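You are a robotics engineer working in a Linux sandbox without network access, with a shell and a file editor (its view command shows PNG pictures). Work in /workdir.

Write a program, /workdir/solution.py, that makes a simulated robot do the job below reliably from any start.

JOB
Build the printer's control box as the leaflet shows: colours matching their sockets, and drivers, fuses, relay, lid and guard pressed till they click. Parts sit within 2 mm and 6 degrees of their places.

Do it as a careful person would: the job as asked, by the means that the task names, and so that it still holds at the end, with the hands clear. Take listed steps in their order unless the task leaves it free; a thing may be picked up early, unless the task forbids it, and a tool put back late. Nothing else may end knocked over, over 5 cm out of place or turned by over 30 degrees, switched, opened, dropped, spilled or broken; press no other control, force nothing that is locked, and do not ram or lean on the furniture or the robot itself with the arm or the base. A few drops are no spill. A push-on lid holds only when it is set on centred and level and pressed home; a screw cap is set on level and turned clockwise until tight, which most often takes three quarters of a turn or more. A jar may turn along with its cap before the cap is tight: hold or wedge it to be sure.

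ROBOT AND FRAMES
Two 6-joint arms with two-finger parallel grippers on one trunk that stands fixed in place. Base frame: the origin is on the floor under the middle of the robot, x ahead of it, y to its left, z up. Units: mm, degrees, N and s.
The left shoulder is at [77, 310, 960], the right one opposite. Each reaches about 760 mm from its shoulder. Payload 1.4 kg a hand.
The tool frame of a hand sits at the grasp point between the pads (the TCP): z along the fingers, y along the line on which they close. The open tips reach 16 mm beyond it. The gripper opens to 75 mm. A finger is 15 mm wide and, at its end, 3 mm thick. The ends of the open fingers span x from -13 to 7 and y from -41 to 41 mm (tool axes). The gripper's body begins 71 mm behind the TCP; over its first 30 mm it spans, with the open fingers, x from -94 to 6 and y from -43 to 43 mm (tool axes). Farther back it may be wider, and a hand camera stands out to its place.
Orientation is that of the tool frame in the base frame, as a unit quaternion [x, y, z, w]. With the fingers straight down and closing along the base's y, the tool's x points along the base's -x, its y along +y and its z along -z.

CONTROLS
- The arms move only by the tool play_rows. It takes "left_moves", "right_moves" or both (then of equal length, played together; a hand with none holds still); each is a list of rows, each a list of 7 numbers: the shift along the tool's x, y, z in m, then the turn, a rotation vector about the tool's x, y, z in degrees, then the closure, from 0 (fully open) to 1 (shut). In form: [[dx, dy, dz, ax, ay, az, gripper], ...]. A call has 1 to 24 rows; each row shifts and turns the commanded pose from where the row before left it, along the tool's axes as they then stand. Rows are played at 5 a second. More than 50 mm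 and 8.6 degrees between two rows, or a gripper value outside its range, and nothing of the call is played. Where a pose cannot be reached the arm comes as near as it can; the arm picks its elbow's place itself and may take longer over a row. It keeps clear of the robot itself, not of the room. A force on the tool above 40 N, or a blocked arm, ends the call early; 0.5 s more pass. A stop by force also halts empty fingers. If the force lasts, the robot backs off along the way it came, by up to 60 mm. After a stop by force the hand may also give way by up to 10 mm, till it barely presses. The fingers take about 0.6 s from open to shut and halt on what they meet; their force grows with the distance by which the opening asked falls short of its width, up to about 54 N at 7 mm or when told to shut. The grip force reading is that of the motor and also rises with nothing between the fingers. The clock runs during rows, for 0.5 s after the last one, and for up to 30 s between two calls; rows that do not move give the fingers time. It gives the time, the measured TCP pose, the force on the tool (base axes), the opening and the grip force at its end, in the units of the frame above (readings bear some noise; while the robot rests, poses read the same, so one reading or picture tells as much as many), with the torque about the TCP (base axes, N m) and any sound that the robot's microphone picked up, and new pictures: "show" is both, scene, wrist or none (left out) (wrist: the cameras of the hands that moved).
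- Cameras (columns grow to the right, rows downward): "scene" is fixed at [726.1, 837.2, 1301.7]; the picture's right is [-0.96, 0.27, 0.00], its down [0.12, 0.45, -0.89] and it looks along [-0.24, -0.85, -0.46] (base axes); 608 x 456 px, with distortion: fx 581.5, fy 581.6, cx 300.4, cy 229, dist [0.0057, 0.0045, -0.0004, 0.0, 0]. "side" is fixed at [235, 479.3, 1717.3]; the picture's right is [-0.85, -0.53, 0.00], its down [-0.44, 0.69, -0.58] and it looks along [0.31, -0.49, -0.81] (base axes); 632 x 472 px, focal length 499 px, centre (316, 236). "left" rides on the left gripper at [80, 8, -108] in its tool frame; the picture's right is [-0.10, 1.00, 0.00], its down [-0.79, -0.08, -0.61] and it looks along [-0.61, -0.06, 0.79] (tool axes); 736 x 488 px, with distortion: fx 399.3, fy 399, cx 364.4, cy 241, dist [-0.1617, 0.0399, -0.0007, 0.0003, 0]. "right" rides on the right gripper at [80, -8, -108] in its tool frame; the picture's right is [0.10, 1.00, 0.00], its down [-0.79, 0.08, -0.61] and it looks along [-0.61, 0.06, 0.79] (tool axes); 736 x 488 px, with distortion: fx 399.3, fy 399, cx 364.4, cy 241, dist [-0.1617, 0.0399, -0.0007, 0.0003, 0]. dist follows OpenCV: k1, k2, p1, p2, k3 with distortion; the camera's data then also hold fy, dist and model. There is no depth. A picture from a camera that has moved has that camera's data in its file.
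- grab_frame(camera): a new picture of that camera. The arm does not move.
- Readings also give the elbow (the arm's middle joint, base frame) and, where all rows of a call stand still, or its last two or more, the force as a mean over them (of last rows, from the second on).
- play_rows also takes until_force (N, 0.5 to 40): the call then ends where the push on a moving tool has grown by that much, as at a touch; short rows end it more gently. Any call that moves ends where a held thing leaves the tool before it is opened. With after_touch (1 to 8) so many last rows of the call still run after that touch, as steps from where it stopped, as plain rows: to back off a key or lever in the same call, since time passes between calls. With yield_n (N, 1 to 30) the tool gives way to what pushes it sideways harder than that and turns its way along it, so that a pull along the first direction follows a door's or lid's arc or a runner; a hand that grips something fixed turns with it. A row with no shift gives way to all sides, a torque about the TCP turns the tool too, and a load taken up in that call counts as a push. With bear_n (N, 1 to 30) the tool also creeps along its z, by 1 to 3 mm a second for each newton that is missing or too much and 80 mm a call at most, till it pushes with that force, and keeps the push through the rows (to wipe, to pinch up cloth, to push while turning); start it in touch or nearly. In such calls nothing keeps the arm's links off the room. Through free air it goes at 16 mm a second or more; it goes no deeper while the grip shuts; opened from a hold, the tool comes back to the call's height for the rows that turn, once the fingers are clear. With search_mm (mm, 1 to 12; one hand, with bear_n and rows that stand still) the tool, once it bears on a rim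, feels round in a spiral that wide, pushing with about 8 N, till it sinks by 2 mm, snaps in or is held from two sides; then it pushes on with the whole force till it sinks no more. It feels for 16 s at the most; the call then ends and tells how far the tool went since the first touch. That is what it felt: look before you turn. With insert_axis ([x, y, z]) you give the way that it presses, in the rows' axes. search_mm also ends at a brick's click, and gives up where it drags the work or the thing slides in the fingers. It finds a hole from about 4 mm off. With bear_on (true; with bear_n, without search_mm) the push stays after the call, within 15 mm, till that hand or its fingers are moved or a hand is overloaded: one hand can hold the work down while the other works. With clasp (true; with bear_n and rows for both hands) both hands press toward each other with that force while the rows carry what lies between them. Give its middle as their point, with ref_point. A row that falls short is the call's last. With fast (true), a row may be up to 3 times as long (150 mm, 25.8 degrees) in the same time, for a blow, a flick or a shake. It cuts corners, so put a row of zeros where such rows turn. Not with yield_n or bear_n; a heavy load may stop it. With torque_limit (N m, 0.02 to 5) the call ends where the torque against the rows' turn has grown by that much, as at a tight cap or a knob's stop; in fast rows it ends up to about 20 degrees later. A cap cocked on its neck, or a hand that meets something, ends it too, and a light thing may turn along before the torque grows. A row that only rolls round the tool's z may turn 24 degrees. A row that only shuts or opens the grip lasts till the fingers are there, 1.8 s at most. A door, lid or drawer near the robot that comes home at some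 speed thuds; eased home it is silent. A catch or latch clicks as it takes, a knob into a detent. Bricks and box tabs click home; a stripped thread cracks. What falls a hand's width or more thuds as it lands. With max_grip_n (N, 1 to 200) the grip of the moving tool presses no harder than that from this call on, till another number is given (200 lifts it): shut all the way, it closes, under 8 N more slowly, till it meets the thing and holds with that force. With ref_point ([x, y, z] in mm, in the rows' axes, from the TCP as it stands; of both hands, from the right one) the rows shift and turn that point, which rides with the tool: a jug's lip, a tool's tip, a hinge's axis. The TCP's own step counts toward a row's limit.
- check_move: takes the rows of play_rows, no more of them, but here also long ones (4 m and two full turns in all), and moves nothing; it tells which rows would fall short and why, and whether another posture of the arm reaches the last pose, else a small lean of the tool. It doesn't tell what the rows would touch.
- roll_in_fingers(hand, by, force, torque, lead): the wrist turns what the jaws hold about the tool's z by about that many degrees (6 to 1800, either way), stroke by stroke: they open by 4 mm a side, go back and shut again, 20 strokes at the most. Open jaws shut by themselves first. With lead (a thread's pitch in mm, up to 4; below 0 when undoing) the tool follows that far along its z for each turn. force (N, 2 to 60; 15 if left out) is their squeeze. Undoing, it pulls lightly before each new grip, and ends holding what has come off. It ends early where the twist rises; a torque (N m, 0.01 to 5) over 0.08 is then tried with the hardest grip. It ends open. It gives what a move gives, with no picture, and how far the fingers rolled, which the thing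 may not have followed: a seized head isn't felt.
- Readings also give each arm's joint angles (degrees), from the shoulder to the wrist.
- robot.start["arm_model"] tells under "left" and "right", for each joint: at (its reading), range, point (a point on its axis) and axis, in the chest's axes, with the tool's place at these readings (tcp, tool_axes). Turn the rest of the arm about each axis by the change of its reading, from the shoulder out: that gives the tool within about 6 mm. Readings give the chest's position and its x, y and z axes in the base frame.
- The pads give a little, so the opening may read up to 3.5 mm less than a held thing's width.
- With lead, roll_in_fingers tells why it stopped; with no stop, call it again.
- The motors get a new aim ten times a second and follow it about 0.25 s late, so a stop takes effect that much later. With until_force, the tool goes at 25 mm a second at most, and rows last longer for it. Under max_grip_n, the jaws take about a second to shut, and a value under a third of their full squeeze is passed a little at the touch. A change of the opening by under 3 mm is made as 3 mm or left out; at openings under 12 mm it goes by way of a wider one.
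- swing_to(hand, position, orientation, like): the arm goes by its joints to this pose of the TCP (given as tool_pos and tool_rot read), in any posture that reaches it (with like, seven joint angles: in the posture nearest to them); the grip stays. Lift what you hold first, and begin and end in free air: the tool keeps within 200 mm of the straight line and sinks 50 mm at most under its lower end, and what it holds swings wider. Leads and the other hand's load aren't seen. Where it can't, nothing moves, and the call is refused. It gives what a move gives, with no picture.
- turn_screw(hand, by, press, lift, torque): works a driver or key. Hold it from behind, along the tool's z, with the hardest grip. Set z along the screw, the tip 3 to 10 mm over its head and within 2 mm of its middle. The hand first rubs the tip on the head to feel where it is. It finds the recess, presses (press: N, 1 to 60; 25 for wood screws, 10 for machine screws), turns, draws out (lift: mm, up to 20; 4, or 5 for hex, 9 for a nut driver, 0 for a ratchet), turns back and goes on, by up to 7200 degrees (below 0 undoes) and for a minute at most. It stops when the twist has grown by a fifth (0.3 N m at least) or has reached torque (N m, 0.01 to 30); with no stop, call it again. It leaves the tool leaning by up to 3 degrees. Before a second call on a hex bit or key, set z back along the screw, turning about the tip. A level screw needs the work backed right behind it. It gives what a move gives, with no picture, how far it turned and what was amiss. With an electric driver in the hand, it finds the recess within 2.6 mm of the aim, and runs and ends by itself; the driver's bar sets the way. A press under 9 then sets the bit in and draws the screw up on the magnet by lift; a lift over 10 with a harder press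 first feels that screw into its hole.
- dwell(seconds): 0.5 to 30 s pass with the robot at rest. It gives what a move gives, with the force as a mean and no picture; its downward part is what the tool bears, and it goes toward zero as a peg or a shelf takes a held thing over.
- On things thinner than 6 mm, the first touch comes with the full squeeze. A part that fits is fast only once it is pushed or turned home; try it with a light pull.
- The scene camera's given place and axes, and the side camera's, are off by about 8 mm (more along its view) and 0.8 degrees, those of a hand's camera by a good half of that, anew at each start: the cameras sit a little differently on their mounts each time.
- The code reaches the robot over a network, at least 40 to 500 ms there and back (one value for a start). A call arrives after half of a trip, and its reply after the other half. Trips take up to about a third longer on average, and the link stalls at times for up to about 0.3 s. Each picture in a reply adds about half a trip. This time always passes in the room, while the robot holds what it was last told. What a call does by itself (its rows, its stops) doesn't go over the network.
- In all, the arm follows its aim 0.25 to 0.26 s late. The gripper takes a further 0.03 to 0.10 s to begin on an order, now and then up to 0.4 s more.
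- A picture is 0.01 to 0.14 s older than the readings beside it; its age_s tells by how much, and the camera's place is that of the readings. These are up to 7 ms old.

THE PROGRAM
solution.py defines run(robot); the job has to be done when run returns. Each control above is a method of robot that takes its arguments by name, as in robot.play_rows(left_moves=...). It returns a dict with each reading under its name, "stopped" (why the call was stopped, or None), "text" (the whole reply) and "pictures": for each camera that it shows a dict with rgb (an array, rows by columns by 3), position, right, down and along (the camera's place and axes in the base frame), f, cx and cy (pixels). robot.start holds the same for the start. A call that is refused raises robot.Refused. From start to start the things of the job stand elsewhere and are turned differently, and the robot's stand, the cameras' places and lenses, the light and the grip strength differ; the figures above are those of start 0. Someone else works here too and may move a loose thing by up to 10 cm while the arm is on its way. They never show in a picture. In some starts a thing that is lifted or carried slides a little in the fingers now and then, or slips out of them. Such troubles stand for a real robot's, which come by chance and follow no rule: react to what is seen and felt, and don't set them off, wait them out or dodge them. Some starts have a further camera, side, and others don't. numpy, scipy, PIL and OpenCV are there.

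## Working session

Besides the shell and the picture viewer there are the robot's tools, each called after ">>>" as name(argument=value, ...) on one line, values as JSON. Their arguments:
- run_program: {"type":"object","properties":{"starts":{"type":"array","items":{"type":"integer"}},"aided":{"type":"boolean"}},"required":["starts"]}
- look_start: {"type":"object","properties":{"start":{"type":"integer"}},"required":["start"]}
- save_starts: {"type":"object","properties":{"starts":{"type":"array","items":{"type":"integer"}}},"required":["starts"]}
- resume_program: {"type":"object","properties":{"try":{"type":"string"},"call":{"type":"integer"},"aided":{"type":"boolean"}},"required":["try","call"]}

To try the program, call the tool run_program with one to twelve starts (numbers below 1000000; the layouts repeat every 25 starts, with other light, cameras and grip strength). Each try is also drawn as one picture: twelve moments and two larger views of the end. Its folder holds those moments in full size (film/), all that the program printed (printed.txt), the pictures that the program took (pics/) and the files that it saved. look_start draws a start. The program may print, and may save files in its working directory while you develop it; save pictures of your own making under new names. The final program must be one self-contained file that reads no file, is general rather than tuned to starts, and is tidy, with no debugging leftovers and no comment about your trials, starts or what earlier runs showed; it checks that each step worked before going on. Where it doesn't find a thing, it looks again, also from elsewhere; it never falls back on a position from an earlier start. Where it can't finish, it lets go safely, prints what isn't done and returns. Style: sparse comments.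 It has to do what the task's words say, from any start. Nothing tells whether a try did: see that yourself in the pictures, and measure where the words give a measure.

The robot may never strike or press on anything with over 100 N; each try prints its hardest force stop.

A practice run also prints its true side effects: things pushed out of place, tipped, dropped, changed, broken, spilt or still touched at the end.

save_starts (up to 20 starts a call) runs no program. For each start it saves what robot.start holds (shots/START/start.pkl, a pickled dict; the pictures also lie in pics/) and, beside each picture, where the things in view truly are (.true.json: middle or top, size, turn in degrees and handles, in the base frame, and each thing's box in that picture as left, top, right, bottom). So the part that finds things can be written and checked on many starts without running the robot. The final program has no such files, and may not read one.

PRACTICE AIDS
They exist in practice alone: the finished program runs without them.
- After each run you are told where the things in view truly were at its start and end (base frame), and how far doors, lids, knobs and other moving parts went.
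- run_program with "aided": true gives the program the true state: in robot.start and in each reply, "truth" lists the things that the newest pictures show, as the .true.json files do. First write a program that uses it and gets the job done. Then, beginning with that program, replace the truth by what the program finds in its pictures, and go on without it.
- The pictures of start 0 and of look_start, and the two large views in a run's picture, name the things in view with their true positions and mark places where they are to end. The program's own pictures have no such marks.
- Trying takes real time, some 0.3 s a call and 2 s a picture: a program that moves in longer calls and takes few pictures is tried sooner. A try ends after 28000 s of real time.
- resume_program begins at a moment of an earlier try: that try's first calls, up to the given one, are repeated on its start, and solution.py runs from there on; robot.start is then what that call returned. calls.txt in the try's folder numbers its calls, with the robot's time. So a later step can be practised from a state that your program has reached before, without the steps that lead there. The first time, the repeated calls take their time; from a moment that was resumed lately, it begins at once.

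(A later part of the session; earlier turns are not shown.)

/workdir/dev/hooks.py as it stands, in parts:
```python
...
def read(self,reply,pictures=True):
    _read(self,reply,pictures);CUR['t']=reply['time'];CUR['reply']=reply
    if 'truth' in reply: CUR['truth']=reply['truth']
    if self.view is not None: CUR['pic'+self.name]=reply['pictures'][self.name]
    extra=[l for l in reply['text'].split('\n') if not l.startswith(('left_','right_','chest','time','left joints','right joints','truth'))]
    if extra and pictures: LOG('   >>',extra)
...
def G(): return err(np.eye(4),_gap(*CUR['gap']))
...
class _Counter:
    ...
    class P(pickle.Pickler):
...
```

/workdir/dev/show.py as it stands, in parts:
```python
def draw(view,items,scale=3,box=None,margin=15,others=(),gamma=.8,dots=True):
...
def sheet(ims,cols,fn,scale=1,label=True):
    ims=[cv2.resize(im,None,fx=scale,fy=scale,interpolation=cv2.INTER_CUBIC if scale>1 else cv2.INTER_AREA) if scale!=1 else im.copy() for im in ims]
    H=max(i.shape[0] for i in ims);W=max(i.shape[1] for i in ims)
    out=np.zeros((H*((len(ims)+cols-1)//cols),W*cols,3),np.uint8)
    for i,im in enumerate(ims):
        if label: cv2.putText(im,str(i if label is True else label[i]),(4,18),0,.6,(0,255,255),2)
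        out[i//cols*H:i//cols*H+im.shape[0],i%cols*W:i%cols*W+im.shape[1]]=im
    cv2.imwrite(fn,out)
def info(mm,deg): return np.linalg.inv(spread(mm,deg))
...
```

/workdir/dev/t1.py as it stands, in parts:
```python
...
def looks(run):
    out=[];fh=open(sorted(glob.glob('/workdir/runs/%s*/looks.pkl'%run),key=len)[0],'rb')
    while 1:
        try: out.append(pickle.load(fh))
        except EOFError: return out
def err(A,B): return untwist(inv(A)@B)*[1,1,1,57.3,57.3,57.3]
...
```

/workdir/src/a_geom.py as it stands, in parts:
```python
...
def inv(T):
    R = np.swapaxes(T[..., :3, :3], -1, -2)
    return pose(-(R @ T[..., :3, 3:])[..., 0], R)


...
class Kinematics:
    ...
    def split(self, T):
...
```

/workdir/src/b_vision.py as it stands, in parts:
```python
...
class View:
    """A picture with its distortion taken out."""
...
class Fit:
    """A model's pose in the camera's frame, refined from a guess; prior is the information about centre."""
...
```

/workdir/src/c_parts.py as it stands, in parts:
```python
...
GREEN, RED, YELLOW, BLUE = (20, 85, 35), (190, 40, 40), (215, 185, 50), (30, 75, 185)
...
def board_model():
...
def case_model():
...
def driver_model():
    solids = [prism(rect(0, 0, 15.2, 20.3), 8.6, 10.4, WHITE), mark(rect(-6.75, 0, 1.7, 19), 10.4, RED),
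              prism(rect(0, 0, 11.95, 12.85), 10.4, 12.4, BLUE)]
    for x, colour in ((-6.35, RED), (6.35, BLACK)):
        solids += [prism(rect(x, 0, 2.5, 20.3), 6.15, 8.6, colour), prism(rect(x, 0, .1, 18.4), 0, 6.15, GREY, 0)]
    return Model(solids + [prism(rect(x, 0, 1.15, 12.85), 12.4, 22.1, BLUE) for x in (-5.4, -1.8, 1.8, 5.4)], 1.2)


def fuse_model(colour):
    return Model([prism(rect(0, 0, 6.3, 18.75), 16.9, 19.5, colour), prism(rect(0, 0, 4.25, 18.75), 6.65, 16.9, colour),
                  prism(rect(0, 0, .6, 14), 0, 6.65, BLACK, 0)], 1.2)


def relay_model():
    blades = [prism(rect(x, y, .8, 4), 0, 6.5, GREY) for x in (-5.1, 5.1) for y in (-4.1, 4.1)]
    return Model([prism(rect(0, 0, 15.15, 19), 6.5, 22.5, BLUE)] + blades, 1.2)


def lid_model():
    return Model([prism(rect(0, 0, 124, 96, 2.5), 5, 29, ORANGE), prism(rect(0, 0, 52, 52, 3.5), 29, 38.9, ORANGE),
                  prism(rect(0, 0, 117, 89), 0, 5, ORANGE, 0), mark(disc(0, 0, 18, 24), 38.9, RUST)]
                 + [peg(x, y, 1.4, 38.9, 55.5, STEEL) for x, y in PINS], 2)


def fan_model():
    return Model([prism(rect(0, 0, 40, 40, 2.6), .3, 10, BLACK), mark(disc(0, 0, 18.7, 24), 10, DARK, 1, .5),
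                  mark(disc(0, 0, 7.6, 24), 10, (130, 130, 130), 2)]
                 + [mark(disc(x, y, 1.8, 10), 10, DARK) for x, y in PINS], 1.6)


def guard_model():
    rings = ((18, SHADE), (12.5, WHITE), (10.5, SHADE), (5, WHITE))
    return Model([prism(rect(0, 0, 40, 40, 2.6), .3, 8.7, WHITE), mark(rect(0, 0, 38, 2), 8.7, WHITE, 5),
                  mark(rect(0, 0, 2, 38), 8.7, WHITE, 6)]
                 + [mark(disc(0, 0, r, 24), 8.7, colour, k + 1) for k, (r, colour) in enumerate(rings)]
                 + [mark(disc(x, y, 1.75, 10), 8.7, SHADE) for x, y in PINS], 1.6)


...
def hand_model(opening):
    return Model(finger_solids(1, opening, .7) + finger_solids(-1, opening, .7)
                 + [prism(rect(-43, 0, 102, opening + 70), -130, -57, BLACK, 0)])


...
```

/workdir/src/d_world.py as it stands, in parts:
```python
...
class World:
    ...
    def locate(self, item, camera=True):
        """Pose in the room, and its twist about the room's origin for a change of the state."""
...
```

```bash
cd /workdir && for f in hooks aid x4 x5 x6 t1 t20 show lk truth; do echo "#### $f"; cat dev/$f.py; done
```

```text
#### hooks
import pickle, time
np.set_printoptions(precision=2, suppress=True, linewidth=190)
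LOOKS=[];VERB=[1];CUR={}
_match=World.match
def match(self,view,model,T,S,others,slack=5):
    f=_match(self,view,model,T,S,others,slack);CUR.setdefault('fits',[]).append(f);return f
World.match=match
_track=World.track
def track(self,arm,view,thing,widen=True):
    CUR['fits']=[];r=_track(self,arm,view,thing,widen)
    if widen or r is False: CUR.setdefault('log',[]).append('%s %s'%(thing.name,'-' if r is None else ('' if r else 'NO ')+'/'.join('%.2f,s%.0f'%(f.score,f.surprise) for f in CUR['fits'] if f is not None and f.seen)+' n%d'%CUR['fits'][0].seen))
    return r
World.track=track
_look=Arm.look
def look(self,*things,also=()):
    CUR['log']=[];r=_look(self,*things,also=also);w=self.world
    items=[(t.model,w.relative(self,t)[0]) for t in (*things,*also) if t.T is not None]
    others=[s for s in w.screens(self) if not any(s[0] is m and np.allclose(s[1],T) for m,T in items)]
    n=len(LOOKS);LOOKS.append(1)
    cv2.imwrite('look%03d.jpg'%n,draw(self.last,items,1.5,[40,20,824,532],others=others),[1,88])
    with open('looks.pkl','ab') as fh: pickle.dump(dict(n=n,hand=self.name,q=self.q,width=self.width,pic=CUR.get('pic'+self.name),x=w.x.copy(),cam=w.locate(self)[0],tool=self.tool(),things={t.name:(w.where(t),getattr(t.parent,'name',None)) for t in w.things if t.T is not None}),fh)
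    if VERB[0]: LOG('  look%03d'%n,self.name[0],'; '.join(CUR['log']))
    return r
Arm.look=look
_read=Arm.read
def read(self,reply,pictures=True):
    _read(self,reply,pictures);CUR['t']=reply['time'];CUR['reply']=reply
    if 'truth' in reply: CUR['truth']=reply['truth']
    if self.view is not None: CUR['pic'+self.name]=reply['pictures'][self.name]
    extra=[l for l in reply['text'].split('\n') if not l.startswith(('left_','right_','chest','time','left joints','right joints','truth'))]
    if extra and pictures: LOG('   >>',extra)
Arm.read=read
_f=[]
def LOG(*a):
    with open('log.txt','a') as fh: print('%6.1f'%CUR.get('t',0),*a,file=fh)

def err(A,B): return untwist(inv(A)@B)*[1,1,1,57.3,57.3,57.3]
def wrapm(cls,name,fn):
    old=getattr(cls,name)
    def new(self,*a,**k):
        t=CUR.get('t',0);c=time.process_time();r=old(self,*a,**k);CUR['dt']=CUR.get('t',0)-t;CUR['cpu']=time.process_time()-c;fn(self,r,*a,**k);return r
    setattr(cls,name,new)
_nudge=Arm.nudge
def nudge(self,dq,show=False):
    q=self.q;d=self.drag.copy();_nudge(self,dq,show);CUR['nn']=CUR.get('nn',0)+1
    with open('nudges.pkl','ab') as fh: pickle.dump((self.name,q,dq,self.q-q,d,self.force,CUR['nn']),fh)
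Arm.nudge=nudge
def _cr(s,r,*a,**k): LOG('  creep',r,CUR.get('nn',0));CUR['nn']=0
wrapm(Arm,'creep',_cr)
def _pl(s,r,part,places,*a,**k):
    if r is None: LOG('PLAN',part.name,None,len(places),'cpu %.1f'%CUR['cpu']);return
    A=s.world.where(part)@r.grasp;B=r.place@r.grasp;CUR['seat']=None
    LOG('PLAN',part.name,r.arm.name,'w',r.width,'tilt %.0f %.0f'%(tilt_of(A),tilt_of(B)),r.arm.solve(A).round(),r.arm.solve(B).round(),'to',r.place[:3,3].round(),'yaw %.0f up %.2f'%(heading(r.place),r.place[2,2]),'cpu %.1f'%CUR['cpu'])
wrapm(Job,'plan',_pl)
wrapm(Job,'take',lambda s,r,part,plan:LOG(' took',part.name,plan.arm.width,err(inv(plan.grasp),s.in_hand(part))))
wrapm(Job,'set_down',lambda s,r,part,plan:LOG(' set',part.name,err(plan.place,s.world.where(part))))
_gap=Job.gap
def gap(s,part,seat): CUR['gap']=(s,part,seat);return _gap(s,part,seat)
Job.gap=gap
def G(): return err(np.eye(4),_gap(*CUR['gap']))
wrapm(Job,'line_up',lambda s,r,part,plan,seat,off:LOG(' lined',part.name,off,G()))
wrapm(Arm,'sink',lambda s,r,mm:LOG('  sink',G()[:3] if 'gap' in CUR else '',s.force))
wrapm(Arm,'press',lambda s,r,f,p:LOG('  press',f,'%.2f'%(G()[2]+GIVE*f),G()[:2],s.force))

import sys, types, io
class _Counter:
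    def __init__(s,robot): s.r=robot;s.n=0;s.start=robot.start;s.Refused=robot.Refused
    def __getattr__(s,k):
        f=getattr(s.r,k)
        def g(**a): s.n+=1;return f(**a)
        return g
def save_state(job,tag):
    sys.modules[__name__]=types.SimpleNamespace(**globals())
    class P(pickle.Pickler):
        def persistent_id(s,o): return 'robot' if o is job.robot else 'view' if isinstance(o,View) else None
    with open('state_%03d_%s.pkl'%(job.robot.n,tag.replace(' ','')),'wb') as fh: P(fh).dump(job)
def load_state(fn,robot):
    class U(pickle.Unpickler):
        def persistent_load(s,p): return robot if p=='robot' else None
        def find_class(s,m,n): return globals()[n] if m.startswith('<') else super().find_class(m,n)
    return U(open(fn,'rb')).load()
#### aid
def aid(job,truth,sig=8):
    w=job.world;tr={}
    for t in truth: tr.setdefault(t['name'],[]).append(t)
    def put(th,t,z=None): w.put(th,flat(*t['centre'][:2],z or t['foot_top_z'][0],t['yaw']),(sig,sig,.3),(.3,.3,3))
    for th,n in((job.board,'main board'),(job.case,'controller case'),(job.lid,'case lid'),(job.fan,'case fan'),(job.guard,'fan guard'),(job.trays[0],'board tray'),(job.trays[1],'lid tray')):
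        if n in tr: put(th,tr[n][0])
    for d,t in zip(job.drivers,sorted(tr.get('stepper driver',[]),key=lambda t:(t['centre'][1]//20,t['centre'][0]))): put(d,t,TRAY)
    for d,t in zip(job.fuses,sorted(tr.get('blade fuse',[]),key=lambda t:t['centre'][0])): put(d,t,TRAY-.5);w.loosen(d,0,1.5)
    return tr
#### x4
def run(robot):
    j=Job(robot);w=j.world
    for a in j.arms:
        LOG(w.calibrate(a,a.view),w.calibrate(a,a.view),w.x[a.slot[25:]]);a.view=None;a.sync()
    pickle.dump((robot.start,),open('start.pkl','wb'))
    tr={}
    for a,ps in((j.left,[(260,330),(390,330),(390,110),(260,110)]),(j.right,[(260,-400),(390,-400),(390,-160),(260,-160)])):
        for x,y in ps:
            j.travel(a,hold((x,y,960),0,5),show=True);a.look()
            for t in CUR.get('truth',[]): tr[t['name'],tuple(np.round(np.array(t['centre'])/8))]=t
    pickle.dump(list(tr.values()),open('truth.pkl','wb'))
#### x5
import traceback
def run(robot):
    robot=_Counter(robot)
    j=Job(robot);w=j.world
    for a in j.arms:
        LOG(w.calibrate(a,a.view),w.calibrate(a,a.view),w.x[a.slot[25:]]);a.view=None;a.sync()
    tr=aid(j,robot.start['truth']);t=tr['relay'][0]
    w.put(j.relay,j.finder.lay(j.relay.model,np.array(t['centre']),spin(2,t['yaw']+180)@spin(1,90)),(8,8,.3),(.3,.3,3))
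    for a,ts in((j.left,[j.board,*j.drivers,*j.fuses,j.case]),(j.right,[j.lid,j.fan,j.guard,j.case])):
        for h in(200,110):
            j.travel(a,j.view_from(a,w.where(ts[0])[:3,3],h),show=True);a.look(*ts)
    x=round(tr['controller case'][0]['centre'][0])
    todo={411:[j.board,j.relay],398:[j.board,j.drivers[3],*j.fuses]}.get(x,j.todo[-3:])
    try:
        if x in(411,398): j.place_case()
        for part in todo:
            for k in range(2):
                try:
                    save_state(j,part.name)
                    plan=j.fetch(part);j.insert(part,plan);a=plan.arm
                    LOG('DONE',part.name,a.clicked,G());print(part.name,a.clicked,G(),CUR['t'])
                    break
                except Trouble as e:
                    LOG('TROUBLE',e);print('TROUBLE',e,CUR['t'])
                    if part.parent in j.arms: return
    except Trouble as e: print(e)
#### x6
def run(robot):
    print(sorted(robot.start.keys()))
    try: st=pickle.load(open('/workdir/shots/6/start.pkl','rb'))
    except Exception as e: print('no file',e);return
    fh=open('/workdir/runs/013_start6/looks.pkl','rb')
    for i in range(56): l=pickle.load(fh)
    now=robot.start;robot=_Counter(robot);robot.start=st
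    j=Job(robot);w=j.world;a=j.left;w.x=l['x'];a.read(now);a.cmd=a.q;a.closure=1.;a.seen_at=a.q;w.P*=.001
    for t in w.things:
        if t.name in l['things'] and t.name!='tray': w.put(t,l['things'][t.name][0],.2,.2)
    for t in w.things:
        if t.name in l['things'] and t.name!='tray':
            p=l['things'][t.name][1]
            if p: w.attach(t,a if p=='left' else next(u for u in w.things if u.name==p))
    d=j.drivers[3];seat=d.seat;point=j.in_hand(d)[:3,3]
    a.sink(j.gap(d,seat)[2,3]-d.depth+1)
    def shot():
        a.play([],1,show=True);a.look();save_state(j,'p')
    for f in(3,6,10,14,18):
        a.press(f,point)
    a.relax();shot()
    a.grip(20);shot();w.attach(d,j.board);a.rise(28);shot()
    w.loosen(d,(.5,.5,2),2);a.play([],1,show=True);a.look(j.board,d);LOG('gap',j.gap(d,seat)[:3,3])
    a.grip(4);tip=np.array([0,0,16.])
    R=a.tool()[:3,:3];top=xf(w.where(j.board)@seat,[0,0,22.1+4])
    a.move(pose(top+UP*4-R@tip,R),speed=8);a.creep(pose(top-R@tip,R),tip,(.7,.7,.8),(2,2,3),2.5);shot()
    a.sink(4);a.clicked=False
    for f in(3,8,14,18,22,26,28):
        a.press(f,tip);LOG('tip',xf(inv(w.where(j.board)@seat)@a.tool(),tip)-[0,0,22.1-GIVE*f]);shot()
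        if a.clicked: break
    a.relax();a.rise(30,show=True,closure=0);a.look(j.board,d)
#### t1
exec(open('/workdir/dev/core.py').read())
def looks(run):
    out=[];fh=open(sorted(glob.glob('/workdir/runs/%s*/looks.pkl'%run),key=len)[0],'rb')
    while 1:
        try: out.append(pickle.load(fh))
        except EOFError: return out
def err(A,B): return untwist(inv(A)@B)*[1,1,1,57.3,57.3,57.3]
if __name__=='__main__':
  L=looks('009');B,C=board_model(),case_model()
  ims=[]
  for n in(2,14,16,22,23,24,27,28,30,33):
    l=L[n];v=View(l['pic']);Ci=inv(l['cam']);hand=(hand_model(l['width']),Ci@l['tool'])
    Tb=Ci@l['things']['board'][0];Tc=Ci@l['things']['case'][0]
    if n==2:
        ims.append(draw(v,[(C,Tc)],3,dots=False));continue
    best=None
    for dz in(0,3.5,7):
        f=locate(v,B,Tb@pose([0,0,dz]),info(10,5),15,[hand,(C,Tc)])
        if best is None or f.score>best.score: best=f
    fb=best
    fc=locate(v,C,Tc,info(10,5),15,[hand,(B,fb.T)])
    print(n,'%.2f %.2f'%(fb.score,fc.score),err(fc.T,fb.T),np.sqrt(np.diag(np.linalg.inv(fc.H)))[:3])
    if n in(16,30): ims.append(draw(v,[(C,fc.T),(B,fb.T)],3))
  sheet(ims,2,'/workdir/v/a.png',1)
#### t20
exec(open('/workdir/dev/t1.py').read().split("if __name__")[0])
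class Fake: pass
NM={'case':'controller case','board':'main board','lid':'case lid','fan':'case fan','guard':'fan guard','relay':'relay','tray':'tray','red fuse':'blade fuse','yellow fuse':'blade fuse','driver 1':'stepper driver'}
for s in map(int,sys.argv[1:]):
    d=f'/workdir/runs/012_start{s}';r=Fake();r.start,=pickle.load(open(d+'/start.pkl','rb'));TR=pickle.load(open(d+'/truth.pkl','rb'))
    j=Job(r);w=j.world;F=j.finder;L=looks(f'012_start{s}')
    def near(th,p):
        ts=[t for t in TR if NM[th.name] in t['name']];t=min(ts,key=lambda t:np.linalg.norm(np.array(t['centre'])-p));return t,np.linalg.norm((np.array(t['centre'])-p)[:2])
    for a in j.arms: w.calibrate(a,a.view);w.calibrate(a,a.view)
    print('== start',s)
    for n in(1,2,0,3,5,6,4,7):
        l=L[n];a=j.left if l['hand']=='left' else j.right;o=j.right if a is j.left else j.left
        o.q=o.solve(hold((270,np.sign(o.kin.base[1])*400,950),0,0));a.q=l['q'];v=View(l['pic']);w.age(a);out=[];t0=time.time()
        for th in(j.board,j.lid,j.case,*j.trays):
            if th.T is not None:
                k=w.track(a,v,th,False)
                if k is False: out.append('lost '+th.name)
        for th in(j.board,j.lid,j.case):
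            for p in (F.spots(a,v,th) if th.T is None else ()):
                m=F.identify(a,v,th,p);b=F.best;t,dd=near(th,p)
                out.append('%s d%.0f %s'%(th.name,dd,'-' if b is None else '%.2f c%.2f n%d'%(b.score,b.colours,b.seen))+(' OK m%.0f y%.0f'%(m,wrap(heading(th.T)-t['yaw'],360/th.turns)) if m is not None else ''))
                if m is not None: break
        for th in j.trays:
            if th.T is None:
                k=F.find_tray(a,v,th);out.append('tray %.2f %s'%(F.tray_score,k));break
        for th in(j.drivers[0],*j.fuses,j.relay,j.fan,j.guard):
            ps=F.spots(a,v,th)
            if ps: out.append(th.name[:3]+' '+','.join('%.0f'%near(th,p)[1] for p in ps)+('' if th.colour else str(F.peaks[:3])))
        print(n,'%.0fs'%(time.time()-t0),'; '.join(out))
    print('  final',[(th.name,(xf(th.T,th.model.centre)-near(th,th.T[:3,3])[0]['centre']).round().tolist(),round(wrap(heading(th.T)-near(th,th.T[:3,3])[0]['yaw'],360/th.turns),1)) if th.T is not None else (th.name,None) for th in(j.board,j.lid,j.case,*j.trays)])
#### show
def draw(view,items,scale=3,box=None,margin=15,others=(),gamma=.8,dots=True):
    im=(255*(view.image[...,::-1].clip(0,255)/255)**gamma).astype(np.uint8)
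    U=[view.pixel(xf(T,m.edges(view,T,[o for o in items if o[1] is not T]+list(others))['P'])) for m,T in items]
    if box is None:
        uv=np.vstack(U+[np.zeros((0,2))])
        if not len(uv): uv=np.array([[0,0],view.size])
        box=np.r_[np.maximum(uv.min(0)-margin,0),uv.max(0)+margin]
    box=np.array(box).astype(int)
    im=cv2.resize(im[box[1]:box[3],box[0]:box[2]],None,fx=scale,fy=scale,interpolation=cv2.INTER_CUBIC)
    for uv,c in zip(U,[(0,255,255),(255,0,255),(255,255,0),(255,255,255)]*5):
        for p in ((uv-box[:2]+.5)*scale-.5 if dots else ()): cv2.circle(im,tuple(np.rint(p*16).astype(int)),10 if scale>1.5 else 6,c,-1,cv2.LINE_AA,4)
    return np.ascontiguousarray(im[::-1,::-1])
def sheet(ims,cols,fn,scale=1,label=True):
    ims=[cv2.resize(im,None,fx=scale,fy=scale,interpolation=cv2.INTER_CUBIC if scale>1 else cv2.INTER_AREA) if scale!=1 else im.copy() for im in ims]
    H=max(i.shape[0] for i in ims);W=max(i.shape[1] for i in ims)
    out=np.zeros((H*((len(ims)+cols-1)//cols),W*cols,3),np.uint8)
    for i,im in enumerate(ims):
        if label: cv2.putText(im,str(i if label is True else label[i]),(4,18),0,.6,(0,255,255),2)
        out[i//cols*H:i//cols*H+im.shape[0],i%cols*W:i%cols*W+im.shape[1]]=im
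    cv2.imwrite(fn,out)
def info(mm,deg): return np.linalg.inv(spread(mm,deg))
def locate(view,model,T,prior,span=20,others=(),scales=(1,),turns=(0,),blur=1):
    best=[]
    for k in scales:
        for a in turns:
            T1=T@pose(model.centre,spin(2,a))@pose(-model.centre);T1[:3,3]+=xf(T,model.centre)*(k-1)
            best.append(sweep(view,model,T1,span,others,blur))
    best.sort(key=lambda b:-b[0])
    return max((Fit(view,model,T1,T1,prior,others,(5*blur,4,3,2,1.5)) for s,T1 in best[:3]),key=lambda r:r.score)
def ba(make,par,VT,fixed=(),iters=6,prior=None,reach=(3,2,1.5),T0s=None,sig=2.,others=None):
    prior=info(20,5) if prior is None else prior
    keys=[k for k in par if k not in fixed];par=dict(par);VT=list(VT)
    from scipy.spatial import cKDTree
    for it in range(iters):
        M=make(**par);dP=[]
        for k in keys:
            M2=make(**{**par,k:par[k]+1e-3});d,j=cKDTree(M2.P).query(M.P);dP.append((M2.P[j]-M.P)/1e-3*(d<.01)[:,None])
        dP=np.array(dP);A=np.eye(len(keys))/sig**2;b=np.zeros(len(keys));sc=[];rms=[]
        for j,(v,T) in enumerate(VT):
            F=Fit(v,M,T,T0s[j] if T0s else T,prior,others[j] if others else (),reach);VT[j]=(v,F.T);sc.append(F.score);E=F.edges
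            if E is None or F.score<.25: continue
            J=E['J'];G=np.einsum('nc,knc->nk',J[:,:3],dP[:,E['i']]);w=E['used']*2
            Hi=np.linalg.inv((J*w[:,None]).T@J+prior);C=(G*w[:,None]).T@J
            A+=(G*w[:,None]).T@G-C@Hi@C.T;b+=G.T@(w*E['miss']);rms.append(np.sqrt((w*E['miss']**2).sum()/w.sum()))
        for k,x in zip(keys,np.linalg.solve(A,b)): par[k]+=x*1.2
    print('scores',np.array(sc),'rms',np.mean(rms))
    print(', '.join('%s=%.2f'%(k,par[k]) for k in par))
    return par,VT
def reading(o,h): return pose(o[h+'_tool_pos'],Rotation.from_quat(o[h+'_tool_rot']).as_matrix())
#### lk
import sys,cv2,numpy as np,glob
exec(open('/workdir/dev/show.py').read())
d=glob.glob('/workdir/runs/%s*'%sys.argv[1])[0];ns=[int(a) for a in sys.argv[2].split(',')];mode=sys.argv[3] if len(sys.argv)>3 else 'f'
ims=[cv2.imread(f'{d}/look{n:03d}.jpg') for n in ns]
if mode=='c': sheet([i[250:700,340:840] for i in ims],3,'/workdir/v/a.png',label=ns)
else: sheet(ims,2 if len(ns)<5 else 3,'/workdir/v/a.png',.7 if len(ns)<5 else .5,label=ns)
#### truth
import json,glob,pickle,numpy as np
def truth(s):
    th={}
    for f in glob.glob(f'/workdir/shots/{s}/pics/*.true.json'):
        for t in json.load(open(f))['things']: th[(t['name'],tuple(t['centre']))]=t
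    D={}
    for (n,c),t in sorted(th.items()): D.setdefault(n,[]).append(t)
    return D
if __name__=='__main__':
    for s in range(25):
        D=truth(s);f=lambda n:'%4d %4d %4d'%(*D[n][0]['centre'][:2],D[n][0]['yaw']) if n in D else ' '*14
        print('%2d'%s,' | '.join(f(n) for n in('board tray','lid tray','controller case','case lid','case fan','fan guard','relay')),D['relay'][0]['foot_top_z'][0] if 'relay' in D else '')
```

View /workdir/start0/pics/000_scene.png

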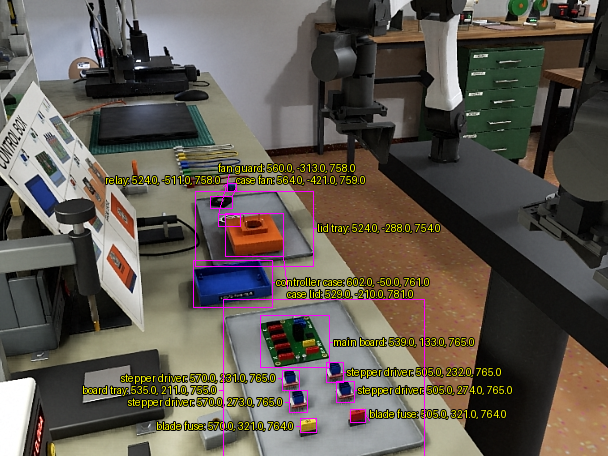

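```bash
cd /workdir && python dev/truth.py && ls runs runs/016_start3 | head -80 && cat dev/core.py
```

```text
 0  535  211  -90 |  524 -288  -91 |  602  -50 -179 |  529 -210  -91 |  564 -421  -38 |  560 -313 -135 |  524 -511 -102 750.0
 1  464  331  -93 |  461 -205  -91 |  472   55  102 |  453 -110  126 |  420 -242  -91 |  467 -410 -113 |  458 -344  104 754.0
 2  510  286  -88 |  518 -265  -90 |  567    1  -83 |  556 -204  -95 |  478 -303  -90 |  489 -368    8 |  542 -440  168 750.0
 3  429  266  -92 |  418 -262  -92 |  398    9   15 |  426 -184  -92 |  376 -298  -92 |  478 -287   19 |  481 -391  153 754.0
 4                |  507 -284  -89 |  611   -3  172 |  510 -206  -89 |  465 -396 -164 |  548 -321  -89 |  631 -351  -66 750.0
 5  410  331  -85 |  405 -209  -89 |  404   60   55 |  377 -192  -60 |  386 -328  -93 |  450 -328  -68 |  457 -401 -171 750.0
 6  379  210  -88 |  370 -301  -86 |  411  -39  -89 |  384 -217   33 |  334 -430  150 |  361 -335  -51 |  483 -507   98 750.0
 7  524  221  -97 |  519 -320  -93 |  540  -40 -167 |  528 -242  -93 |  481 -388  156 |  560 -405  143 |  470 -458  143 754.0
 8  523  269  -94 |  521 -294  -87 |  598  -17  -77 |  543 -237   13 |  484 -334  -87 |  494 -418  -56 |  600 -385  130 754.0
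 9  480  274  -89 |  463 -241  -92 |  513    6  -15 |  470 -163  -92 |  518 -448    1 |  413 -375  -27 |  484 -386   73 754.0
10  450  221  -89 |  451 -325  -89 |  485  -49    7 |  424 -235  103 |  433 -363   46 |  515 -350  149 |  591 -366  159 750.0
11  467  325  -94 |  470 -237  -87 |  457   36 -151 |  433 -141  -41 |  450 -318  -32 |  512 -272  -87 |  546 -375  132 754.0
12  414  284  -96 |  416 -287  -88 |  526  -32  159 |  417 -209  -88 |  435 -322 -110 |  396 -421 -169 |  472 -422   -6 754.0
13  460  238  -89 |  465 -270  -91 |  519  -11  -16 |  483 -171 -176 |  468 -369  -43 |  505 -308  -91 |  429 -422  131 754.0
14  411  235  -83 |  415 -327  -88 |  418  -34  155 |  435 -232 -159 |  388 -439 -101 |  396 -348  124 |  550 -520  -97 750.0
15                |                |  545   95 -173 |  470  -65  -90 |  422 -363   30 |  496 -211  135 |  420 -319   78 750.0
16  502  185  -89 |  514 -394  -90 |  531 -108   86 |  519 -316  -90 |  474 -432  -90 |  459 -501 -148 |  520 -408   55 754.0
17  395  332  -90 |  422 -227  -90 |  463   45   28 |  446 -158  -19 |  379 -340 -110 |  469 -275   87 |  363 -285 -163 754.0
18  523  274  -87 |  524 -262  -90 |  600   -7  -13 |  527 -170  171 |  501 -399  105 |  543 -321   72 |  594 -464  117 750.0
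19  424  167  -94 |  419 -354  -92 |  493 -100  -89 |  426 -277  -92 |  363 -431  120 |  481 -489  -17 |  402 -504  -94 754.0
20  420  328  -87 |                |  506   56  158 |  430 -120  -91 |  415 -333   97 |  492 -242  149 |  428 -249 -140 754.0
21  437  300  -89 |  400 -265  -91 |  438    4   96 |  381 -226  -78 |  363 -398  142 |  434 -377  -24 |  529 -366   84 750.0
22  495  338  -89 |                |  623   58   72 |  525 -214    7 |  461 -336   78 |  556 -322   52 |  496 -391 -177 750.0
23  447  184  -91 |  468 -365  -90 |  546  -96  -15 |  473 -287  -90 |  414 -445 -132 |  514 -425  -85 |  585 -549   55 750.0
24  477  329  -95 |  468 -259  -94 |  449    8  -36 |  478 -181  -94 |  517 -362   69 |  440 -284    9 |  445 -347 -130 754.0
runs:
003_start0
004_start6
005_start0
006_start0
007_start0
008_start6
009_start6
010_start6
011_start6
012_start0
012_start1
012_start10
012_start11
012_start2
012_start3
012_start4
012_start5
012_start6
012_start7
012_start8
012_start9
013_start6
014_start6
015_start6
016_start10
016_start13
016_start3
016_start6

runs/016_start3:
calls.txt
film
film.png
log.txt
look000.jpg
look001.jpg
look002.jpg
look003.jpg
look004.jpg
look005.jpg
look006.jpg
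look007.jpg
look008.jpg
look009.jpg
look010.jpg
look011.jpg
look012.jpg
look013.jpg
look014.jpg
look015.jpg
look016.jpg
look017.jpg
look018.jpg
look019.jpg
look020.jpg
look021.jpg
look022.jpg
look023.jpg
look024.jpg
look025.jpg
look026.jpg
look027.jpg
look028.jpg
look029.jpg
look030.jpg
look031.jpg
look032.jpg
look033.jpg
look034.jpg
look035.jpg
look036.jpg
look037.jpg
look038.jpg
look039.jpg
look040.jpg
looks.pkl
nudges.pkl
pics
printed.txt
import glob,pickle,sys,time,json
for _f in sorted(glob.glob('/workdir/src/[a-z]_*.py')): exec(compile(open(_f).read(),_f,'exec'))
np.set_printoptions(precision=2,suppress=True,linewidth=170)
exec(open('/workdir/dev/show.py').read())
```

```bash
cd /workdir && cat > dev/t21.py <<'EOF'
exec(open('/workdir/dev/t1.py').read().split("if __name__")[0])
M={'case':case_model(),'board':board_model(),'lid':lid_model(),'fan':fan_model(),'guard':guard_model(),'relay':relay_model(),'red fuse':fuse_model(RED),'yellow fuse':fuse_model(YELLOW)}
dm=driver_model()
for k in range(4): M['driver %d'%(k+1)]=dm
name=sys.argv[1];m=M[name];G=np.zeros(len(m.P));W=G.copy();sc=[]
for run in('013','015','016_start3','016_start6','016_start10','016_start13'):
    for l in looks(run):
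        if name not in l['things'] or l['pic'] is None: continue
        Ci=inv(l['cam']);T=Ci@l['things'][name][0]
        if np.linalg.norm(T[:3,3])>330: continue
        v=View(l['pic']);o=[(hand_model(l['width']),Ci@l['tool'])]+[(M[n],Ci@t[0]) for n,t in l['things'].items() if n!=name and n in M]
        f=Fit(v,m,T,T,info(.5,.5),o)
        if f.seen>80 and f.score>.35: e=f.edges;G[e['i']]+=e['good']*e['w'];W[e['i']]+=e['w'];sc.append(f.score)
print(np.percentile(sc,[5,25,50,75,95]),len(sc))
for k,s in enumerate(m.solids):
    i=m.owner==k;z=m.P[:,2];lo=i&(z<s[0][:,2].min()+.05);hi=i&(z>s[0][:,2].max()-.05);mid=i&~lo&~hi
    print(k,s[0].mean(0).round(),s[1],' '.join('%s %.2f(%4.1f%%)'%(n,G[j].sum()/(W[j].sum()+1e-9),100*W[j].sum()/W.sum()) for n,j in(('low',lo),('mid',mid),('top',hi))))
EOF
time python dev/t21.py board; python dev/t21.py case; tail -22 runs/016_start3/log.txt
```

```text
[0.53 0.57 0.62 0.65 0.73] 78
0 [ 0. -0.  1.] (20, 85, 35) low 0.32( 5.8%) mid 0.45( 0.1%) top 0.53(15.3%)
1 [ 2. -9. 11.] (5, 5, 5) low 0.67( 1.7%) mid 0.59( 1.4%) top 0.31( 2.9%)
2 [  2. -28.   2.] (25, 25, 25) low 0.64( 1.4%) mid 0.55( 0.1%) top 0.58( 2.6%)
3 [ 51. -20.   4.] (170, 165, 160) low 0.32( 1.1%) mid 0.29( 0.3%) top 0.69( 1.7%)
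4 [-50.   6.   5.] (170, 165, 160) low 0.27( 0.1%) mid 0.32( 0.1%) top 0.53( 0.2%)
5 [-50.  -4.   5.] (170, 165, 160) low 0.47( 0.2%) mid 0.36( 0.1%) top 0.51( 0.2%)
6 [-50. -36.   2.] (200, 170, 100) low 0.82( 1.3%) mid 0.00( 0.0%) top 0.82( 1.3%)
7 [-50. -36.   2.] (5, 5, 5) low 0.74( 0.6%) mid 0.00( 0.0%) top 0.74( 0.6%)
8 [ 50. -36.   2.] (200, 170, 100) low 0.83( 1.5%) mid 0.00( 0.0%) top 0.83( 1.5%)
9 [ 50. -36.   2.] (5, 5, 5) low 0.78( 0.8%) mid 0.00( 0.0%) top 0.78( 0.8%)
10 [-50.  36.   2.] (200, 170, 100) low 0.68( 0.8%) mid 0.00( 0.0%) top 0.68( 0.8%)
11 [-50.  36.   2.] (5, 5, 5) low 0.64( 0.5%) mid 0.00( 0.0%) top 0.64( 0.5%)
12 [50.  4.  2.] (200, 170, 100) low 0.83( 1.4%) mid 0.00( 0.0%) top 0.83( 1.4%)
13 [50.  4.  2.] (5, 5, 5) low 0.76( 0.7%) mid 0.00( 0.0%) top 0.76( 0.7%)
14 [-42.  21.   5.] (190, 40, 40) low 0.52( 0.9%) mid 0.64( 0.6%) top 0.82( 1.7%)
15 [-42.  21.   9.] (5, 5, 5) low 0.74( 1.4%) mid 0.00( 0.0%) top 0.74( 1.4%)
16 [-30.  21.   5.] (25, 25, 25) low 0.50( 0.9%) mid 0.47( 0.5%) top 0.50( 1.5%)
17 [-30.  21.   9.] (5, 5, 5) low 0.78( 1.1%) mid 0.00( 0.0%) top 0.78( 1.1%)
18 [-18.  21.   5.] (190, 40, 40) low 0.45( 0.6%) mid 0.67( 0.5%) top 0.82( 1.2%)
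19 [-18.  21.   9.] (5, 5, 5) low 0.74( 1.0%) mid 0.00( 0.0%) top 0.74( 1.0%)
20 [-6. 21.  5.] (25, 25, 25) low 0.27( 0.8%) mid 0.34( 0.4%) top 0.45( 1.9%)
21 [-6. 21.  9.] (5, 5, 5) low 0.76( 1.6%) mid 0.00( 0.0%) top 0.76( 1.6%)
22 [ 6. 21.  5.] (190, 40, 40) low 0.38( 0.8%) mid 0.50( 0.5%) top 0.80( 2.0%)
23 [ 6. 21.  9.] (5, 5, 5) low 0.81( 1.8%) mid 0.00( 0.0%) top 0.81( 1.8%)
24 [18. 21.  5.] (25, 25, 25) low 0.54( 0.9%) mid 0.55( 0.5%) top 0.53( 1.6%)
25 [18. 21.  9.] (5, 5, 5) low 0.73( 1.4%) mid 0.00( 0.0%) top 0.73( 1.4%)
26 [30. 21.  5.] (190, 40, 40) low 0.53( 1.0%) mid 0.67( 0.6%) top 0.77( 1.5%)
27 [30. 21.  9.] (5, 5, 5) low 0.78( 1.1%) mid 0.00( 0.0%) top 0.78( 1.1%)
28 [42. 21.  5.] (25, 25, 25) low 0.56( 1.1%) mid 0.55( 0.6%) top 0.55( 1.6%)
29 [42. 21.  9.] (5, 5, 5) low 0.59( 1.5%) mid 0.00( 0.0%) top 0.59( 1.5%)
30 [-38. -20.   5.] (190, 40, 40) low 0.72( 1.0%) mid 0.71( 0.5%) top 0.81( 2.0%)
31 [-38. -20.   9.] (5, 5, 5) low 0.72( 1.9%) mid 0.00( 0.0%) top 0.72( 1.9%)
32 [-20. -20.   5.] (215, 185, 50) low 0.74( 0.9%) mid 0.81( 0.5%) top 0.81( 2.0%)
33 [-20. -20.   9.] (5, 5, 5) low 0.67( 2.0%) mid 0.00( 0.0%) top 0.67( 2.0%)
34 [ 27. -20.   5.] (30, 75, 185) low 0.43( 1.0%) mid 0.63( 0.5%) top 0.84( 2.0%)
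35 [ 27. -20.   9.] (5, 5, 5) low 0.80( 1.9%) mid 0.00( 0.0%) top 0.80( 1.9%)
36 [ 37. -20.   5.] (30, 75, 185) low 0.46( 1.1%) mid 0.66( 0.6%) top 0.83( 1.9%)
37 [ 37. -20.   9.] (5, 5, 5) low 0.78( 1.9%) mid 0.00( 0.0%) top 0.78( 1.9%)
[0.56 0.65 0.69 0.73 0.78] 84
0 [ 0. -0.  5.] (30, 75, 185) low 0.65(11.0%) mid 0.57( 0.3%) top 0.49( 0.3%)
1 [ 0. 47. 14.] (30, 75, 185) low 0.25( 2.0%) mid 0.64( 0.1%) top 0.73(19.7%)
2 [60.  0. 14.] (30, 75, 185) low 0.42( 3.7%) mid 0.28( 0.7%) top 0.83(16.7%)
3 [  0. -47.  14.] (30, 75, 185) low 0.43( 1.8%) mid 0.67( 1.0%) top 0.72(16.7%)
4 [-60.   0.  14.] (30, 75, 185) low 0.29( 2.5%) mid 0.44( 0.7%) top 0.80(16.0%)
5 [-50. -36.   9.] (30, 75, 185) low 0.12( 0.3%) mid 0.13( 0.1%) top 0.18( 0.6%)
6 [-50. -36.  15.] (30, 75, 185) low 0.14( 0.2%) mid 0.45( 0.9%) top 0.00( 0.0%)
7 [ 50. -36.   9.] (30, 75, 185) low 0.24( 0.2%) mid 0.21( 0.1%) top 0.31( 0.4%)
8 [ 50. -36.  15.] (30, 75, 185) low 0.26( 0.1%) mid 0.50( 0.9%) top 0.00( 0.0%)
9 [-50.  36.   9.] (30, 75, 185) low 0.20( 0.2%) mid 0.22( 0.1%) top 0.33( 0.5%)
10 [-50.  36.  15.] (30, 75, 185) low 0.22( 0.1%) mid 0.40( 0.6%) top 0.00( 0.0%)
11 [50.  4.  9.] (30, 75, 185) low 0.58( 0.2%) mid 0.29( 0.1%) top 0.60( 0.3%)
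12 [50.  4. 15.] (30, 75, 185) low 0.44( 0.1%) mid 0.56( 0.9%) top 0.00( 0.0%)
 237.2   look033 l red fuse 0.56,s0/0.57,s0/0.54,s0 n27; board 0.59,s4 n526
 248.4   creep True 8
 249.1   look034 l red fuse 0.59,s0/0.61,s0/0.60,s1 n26; board 0.58,s1 n510
 249.1  lined red fuse (0, 0) [ 0.48  0.32  9.39 -0.05 -0.9   0.08]
 251.2   sink [-0.08 -0.45  7.59] [-1.27  0.61  2.46]
 252.7   press 3 7.66 [-0.11 -0.63] [-0.01 -0.32  3.77]
 254.3   press 7 6.51 [-0.56 -0.73] [ 0.32 -0.16  8.24]
 255.8   press 11 6.31 [-0.75 -1.1 ] [ 0.8  -0.52 12.16]
 257.5    >> ['heard: snap']
 257.5   press 15 2.57 [-1.35 -1.09] [ 0.23 -0.16 15.13]
 263.4   look035 l board 0.57,s1 n639; red fuse 0.65,s1 n51
 263.4 gap [-0.11  0.    0.01  0.05 -0.1   0.06]
 263.4 DONE red fuse True [-0.11  0.    0.01  0.05 -0.1   0.06]
 263.4 PLAN yellow fuse left w 19.0 tilt 14 15 [  -9.   47.   84.   56.   78. -103.] [ 40.  36. 101.  39.  78. -57.] to [356.  45. 764.] yaw -97 up 1.00 cpu 0.0
 269.8   look036 l yellow fuse 0.84,s4 n66
 272.9   look037 l yellow fuse 0.92,s0 n58
 275.8   look038 l yellow fuse 0.77,s1 n59
 277.4   creep True 1
 281.9   look039 l yellow fuse 0.53,s1/0.54,s0/0.56,s0 n34
 281.9  took yellow fuse 17.9 [ 0.94 -0.09 -0.13  0.11  0.52  0.02]
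 287.3   look040 l yellow fuse 0.67,s0 n34; board NO 0.44,s8/0.45,s8/0.45,s1 n697
 287.3 TROUBLE the board is not where it was
real	0m3.963s
user	0m4.332s
sys	0m0.250s
```

```bash
cd /workdir && cat > dev/t22.py <<'EOF'
exec(open('/workdir/dev/t1.py').read().split("if __name__")[0])
M={'case':case_model(),'board':board_model(),'lid':lid_model(),'fan':fan_model(),'guard':guard_model(),'relay':relay_model(),'red fuse':fuse_model(RED),'yellow fuse':fuse_model(YELLOW)}
dm=driver_model()
for k in range(4): M['driver %d'%(k+1)]=dm
l=looks('016_start3')[40];name='board';m=M[name]
Ci=inv(l['cam']);T=Ci@l['things'][name][0];v=View(l['pic']);o=[(hand_model(l['width']),Ci@l['tool'])]+[(M[n],Ci@t[0]) for n,t in l['things'].items() if n!=name and n in M]
f=locate(v,m,T,info(10,5),20,o,(.98,1,1.02),(-2,0,2));print(f.score,err(T,f.T))
f=Fit(v,m,f.T,f.T,info(10,5),o);print(f.score,err(T,f.T))
sheet([draw(v,[(m,T)],2.2,others=o),draw(v,[(m,f.T)],2.2,others=o)],2,'v/a.png')
EOF
rm -f v/a.png; python dev/t22.py
```

```text
0.45226934261856316 [ 2.92  1.35  2.98  0.92 -0.8  -0.24]
0.4527405165748773 [ 2.92  1.35  2.99  0.91 -0.76 -0.22]
```

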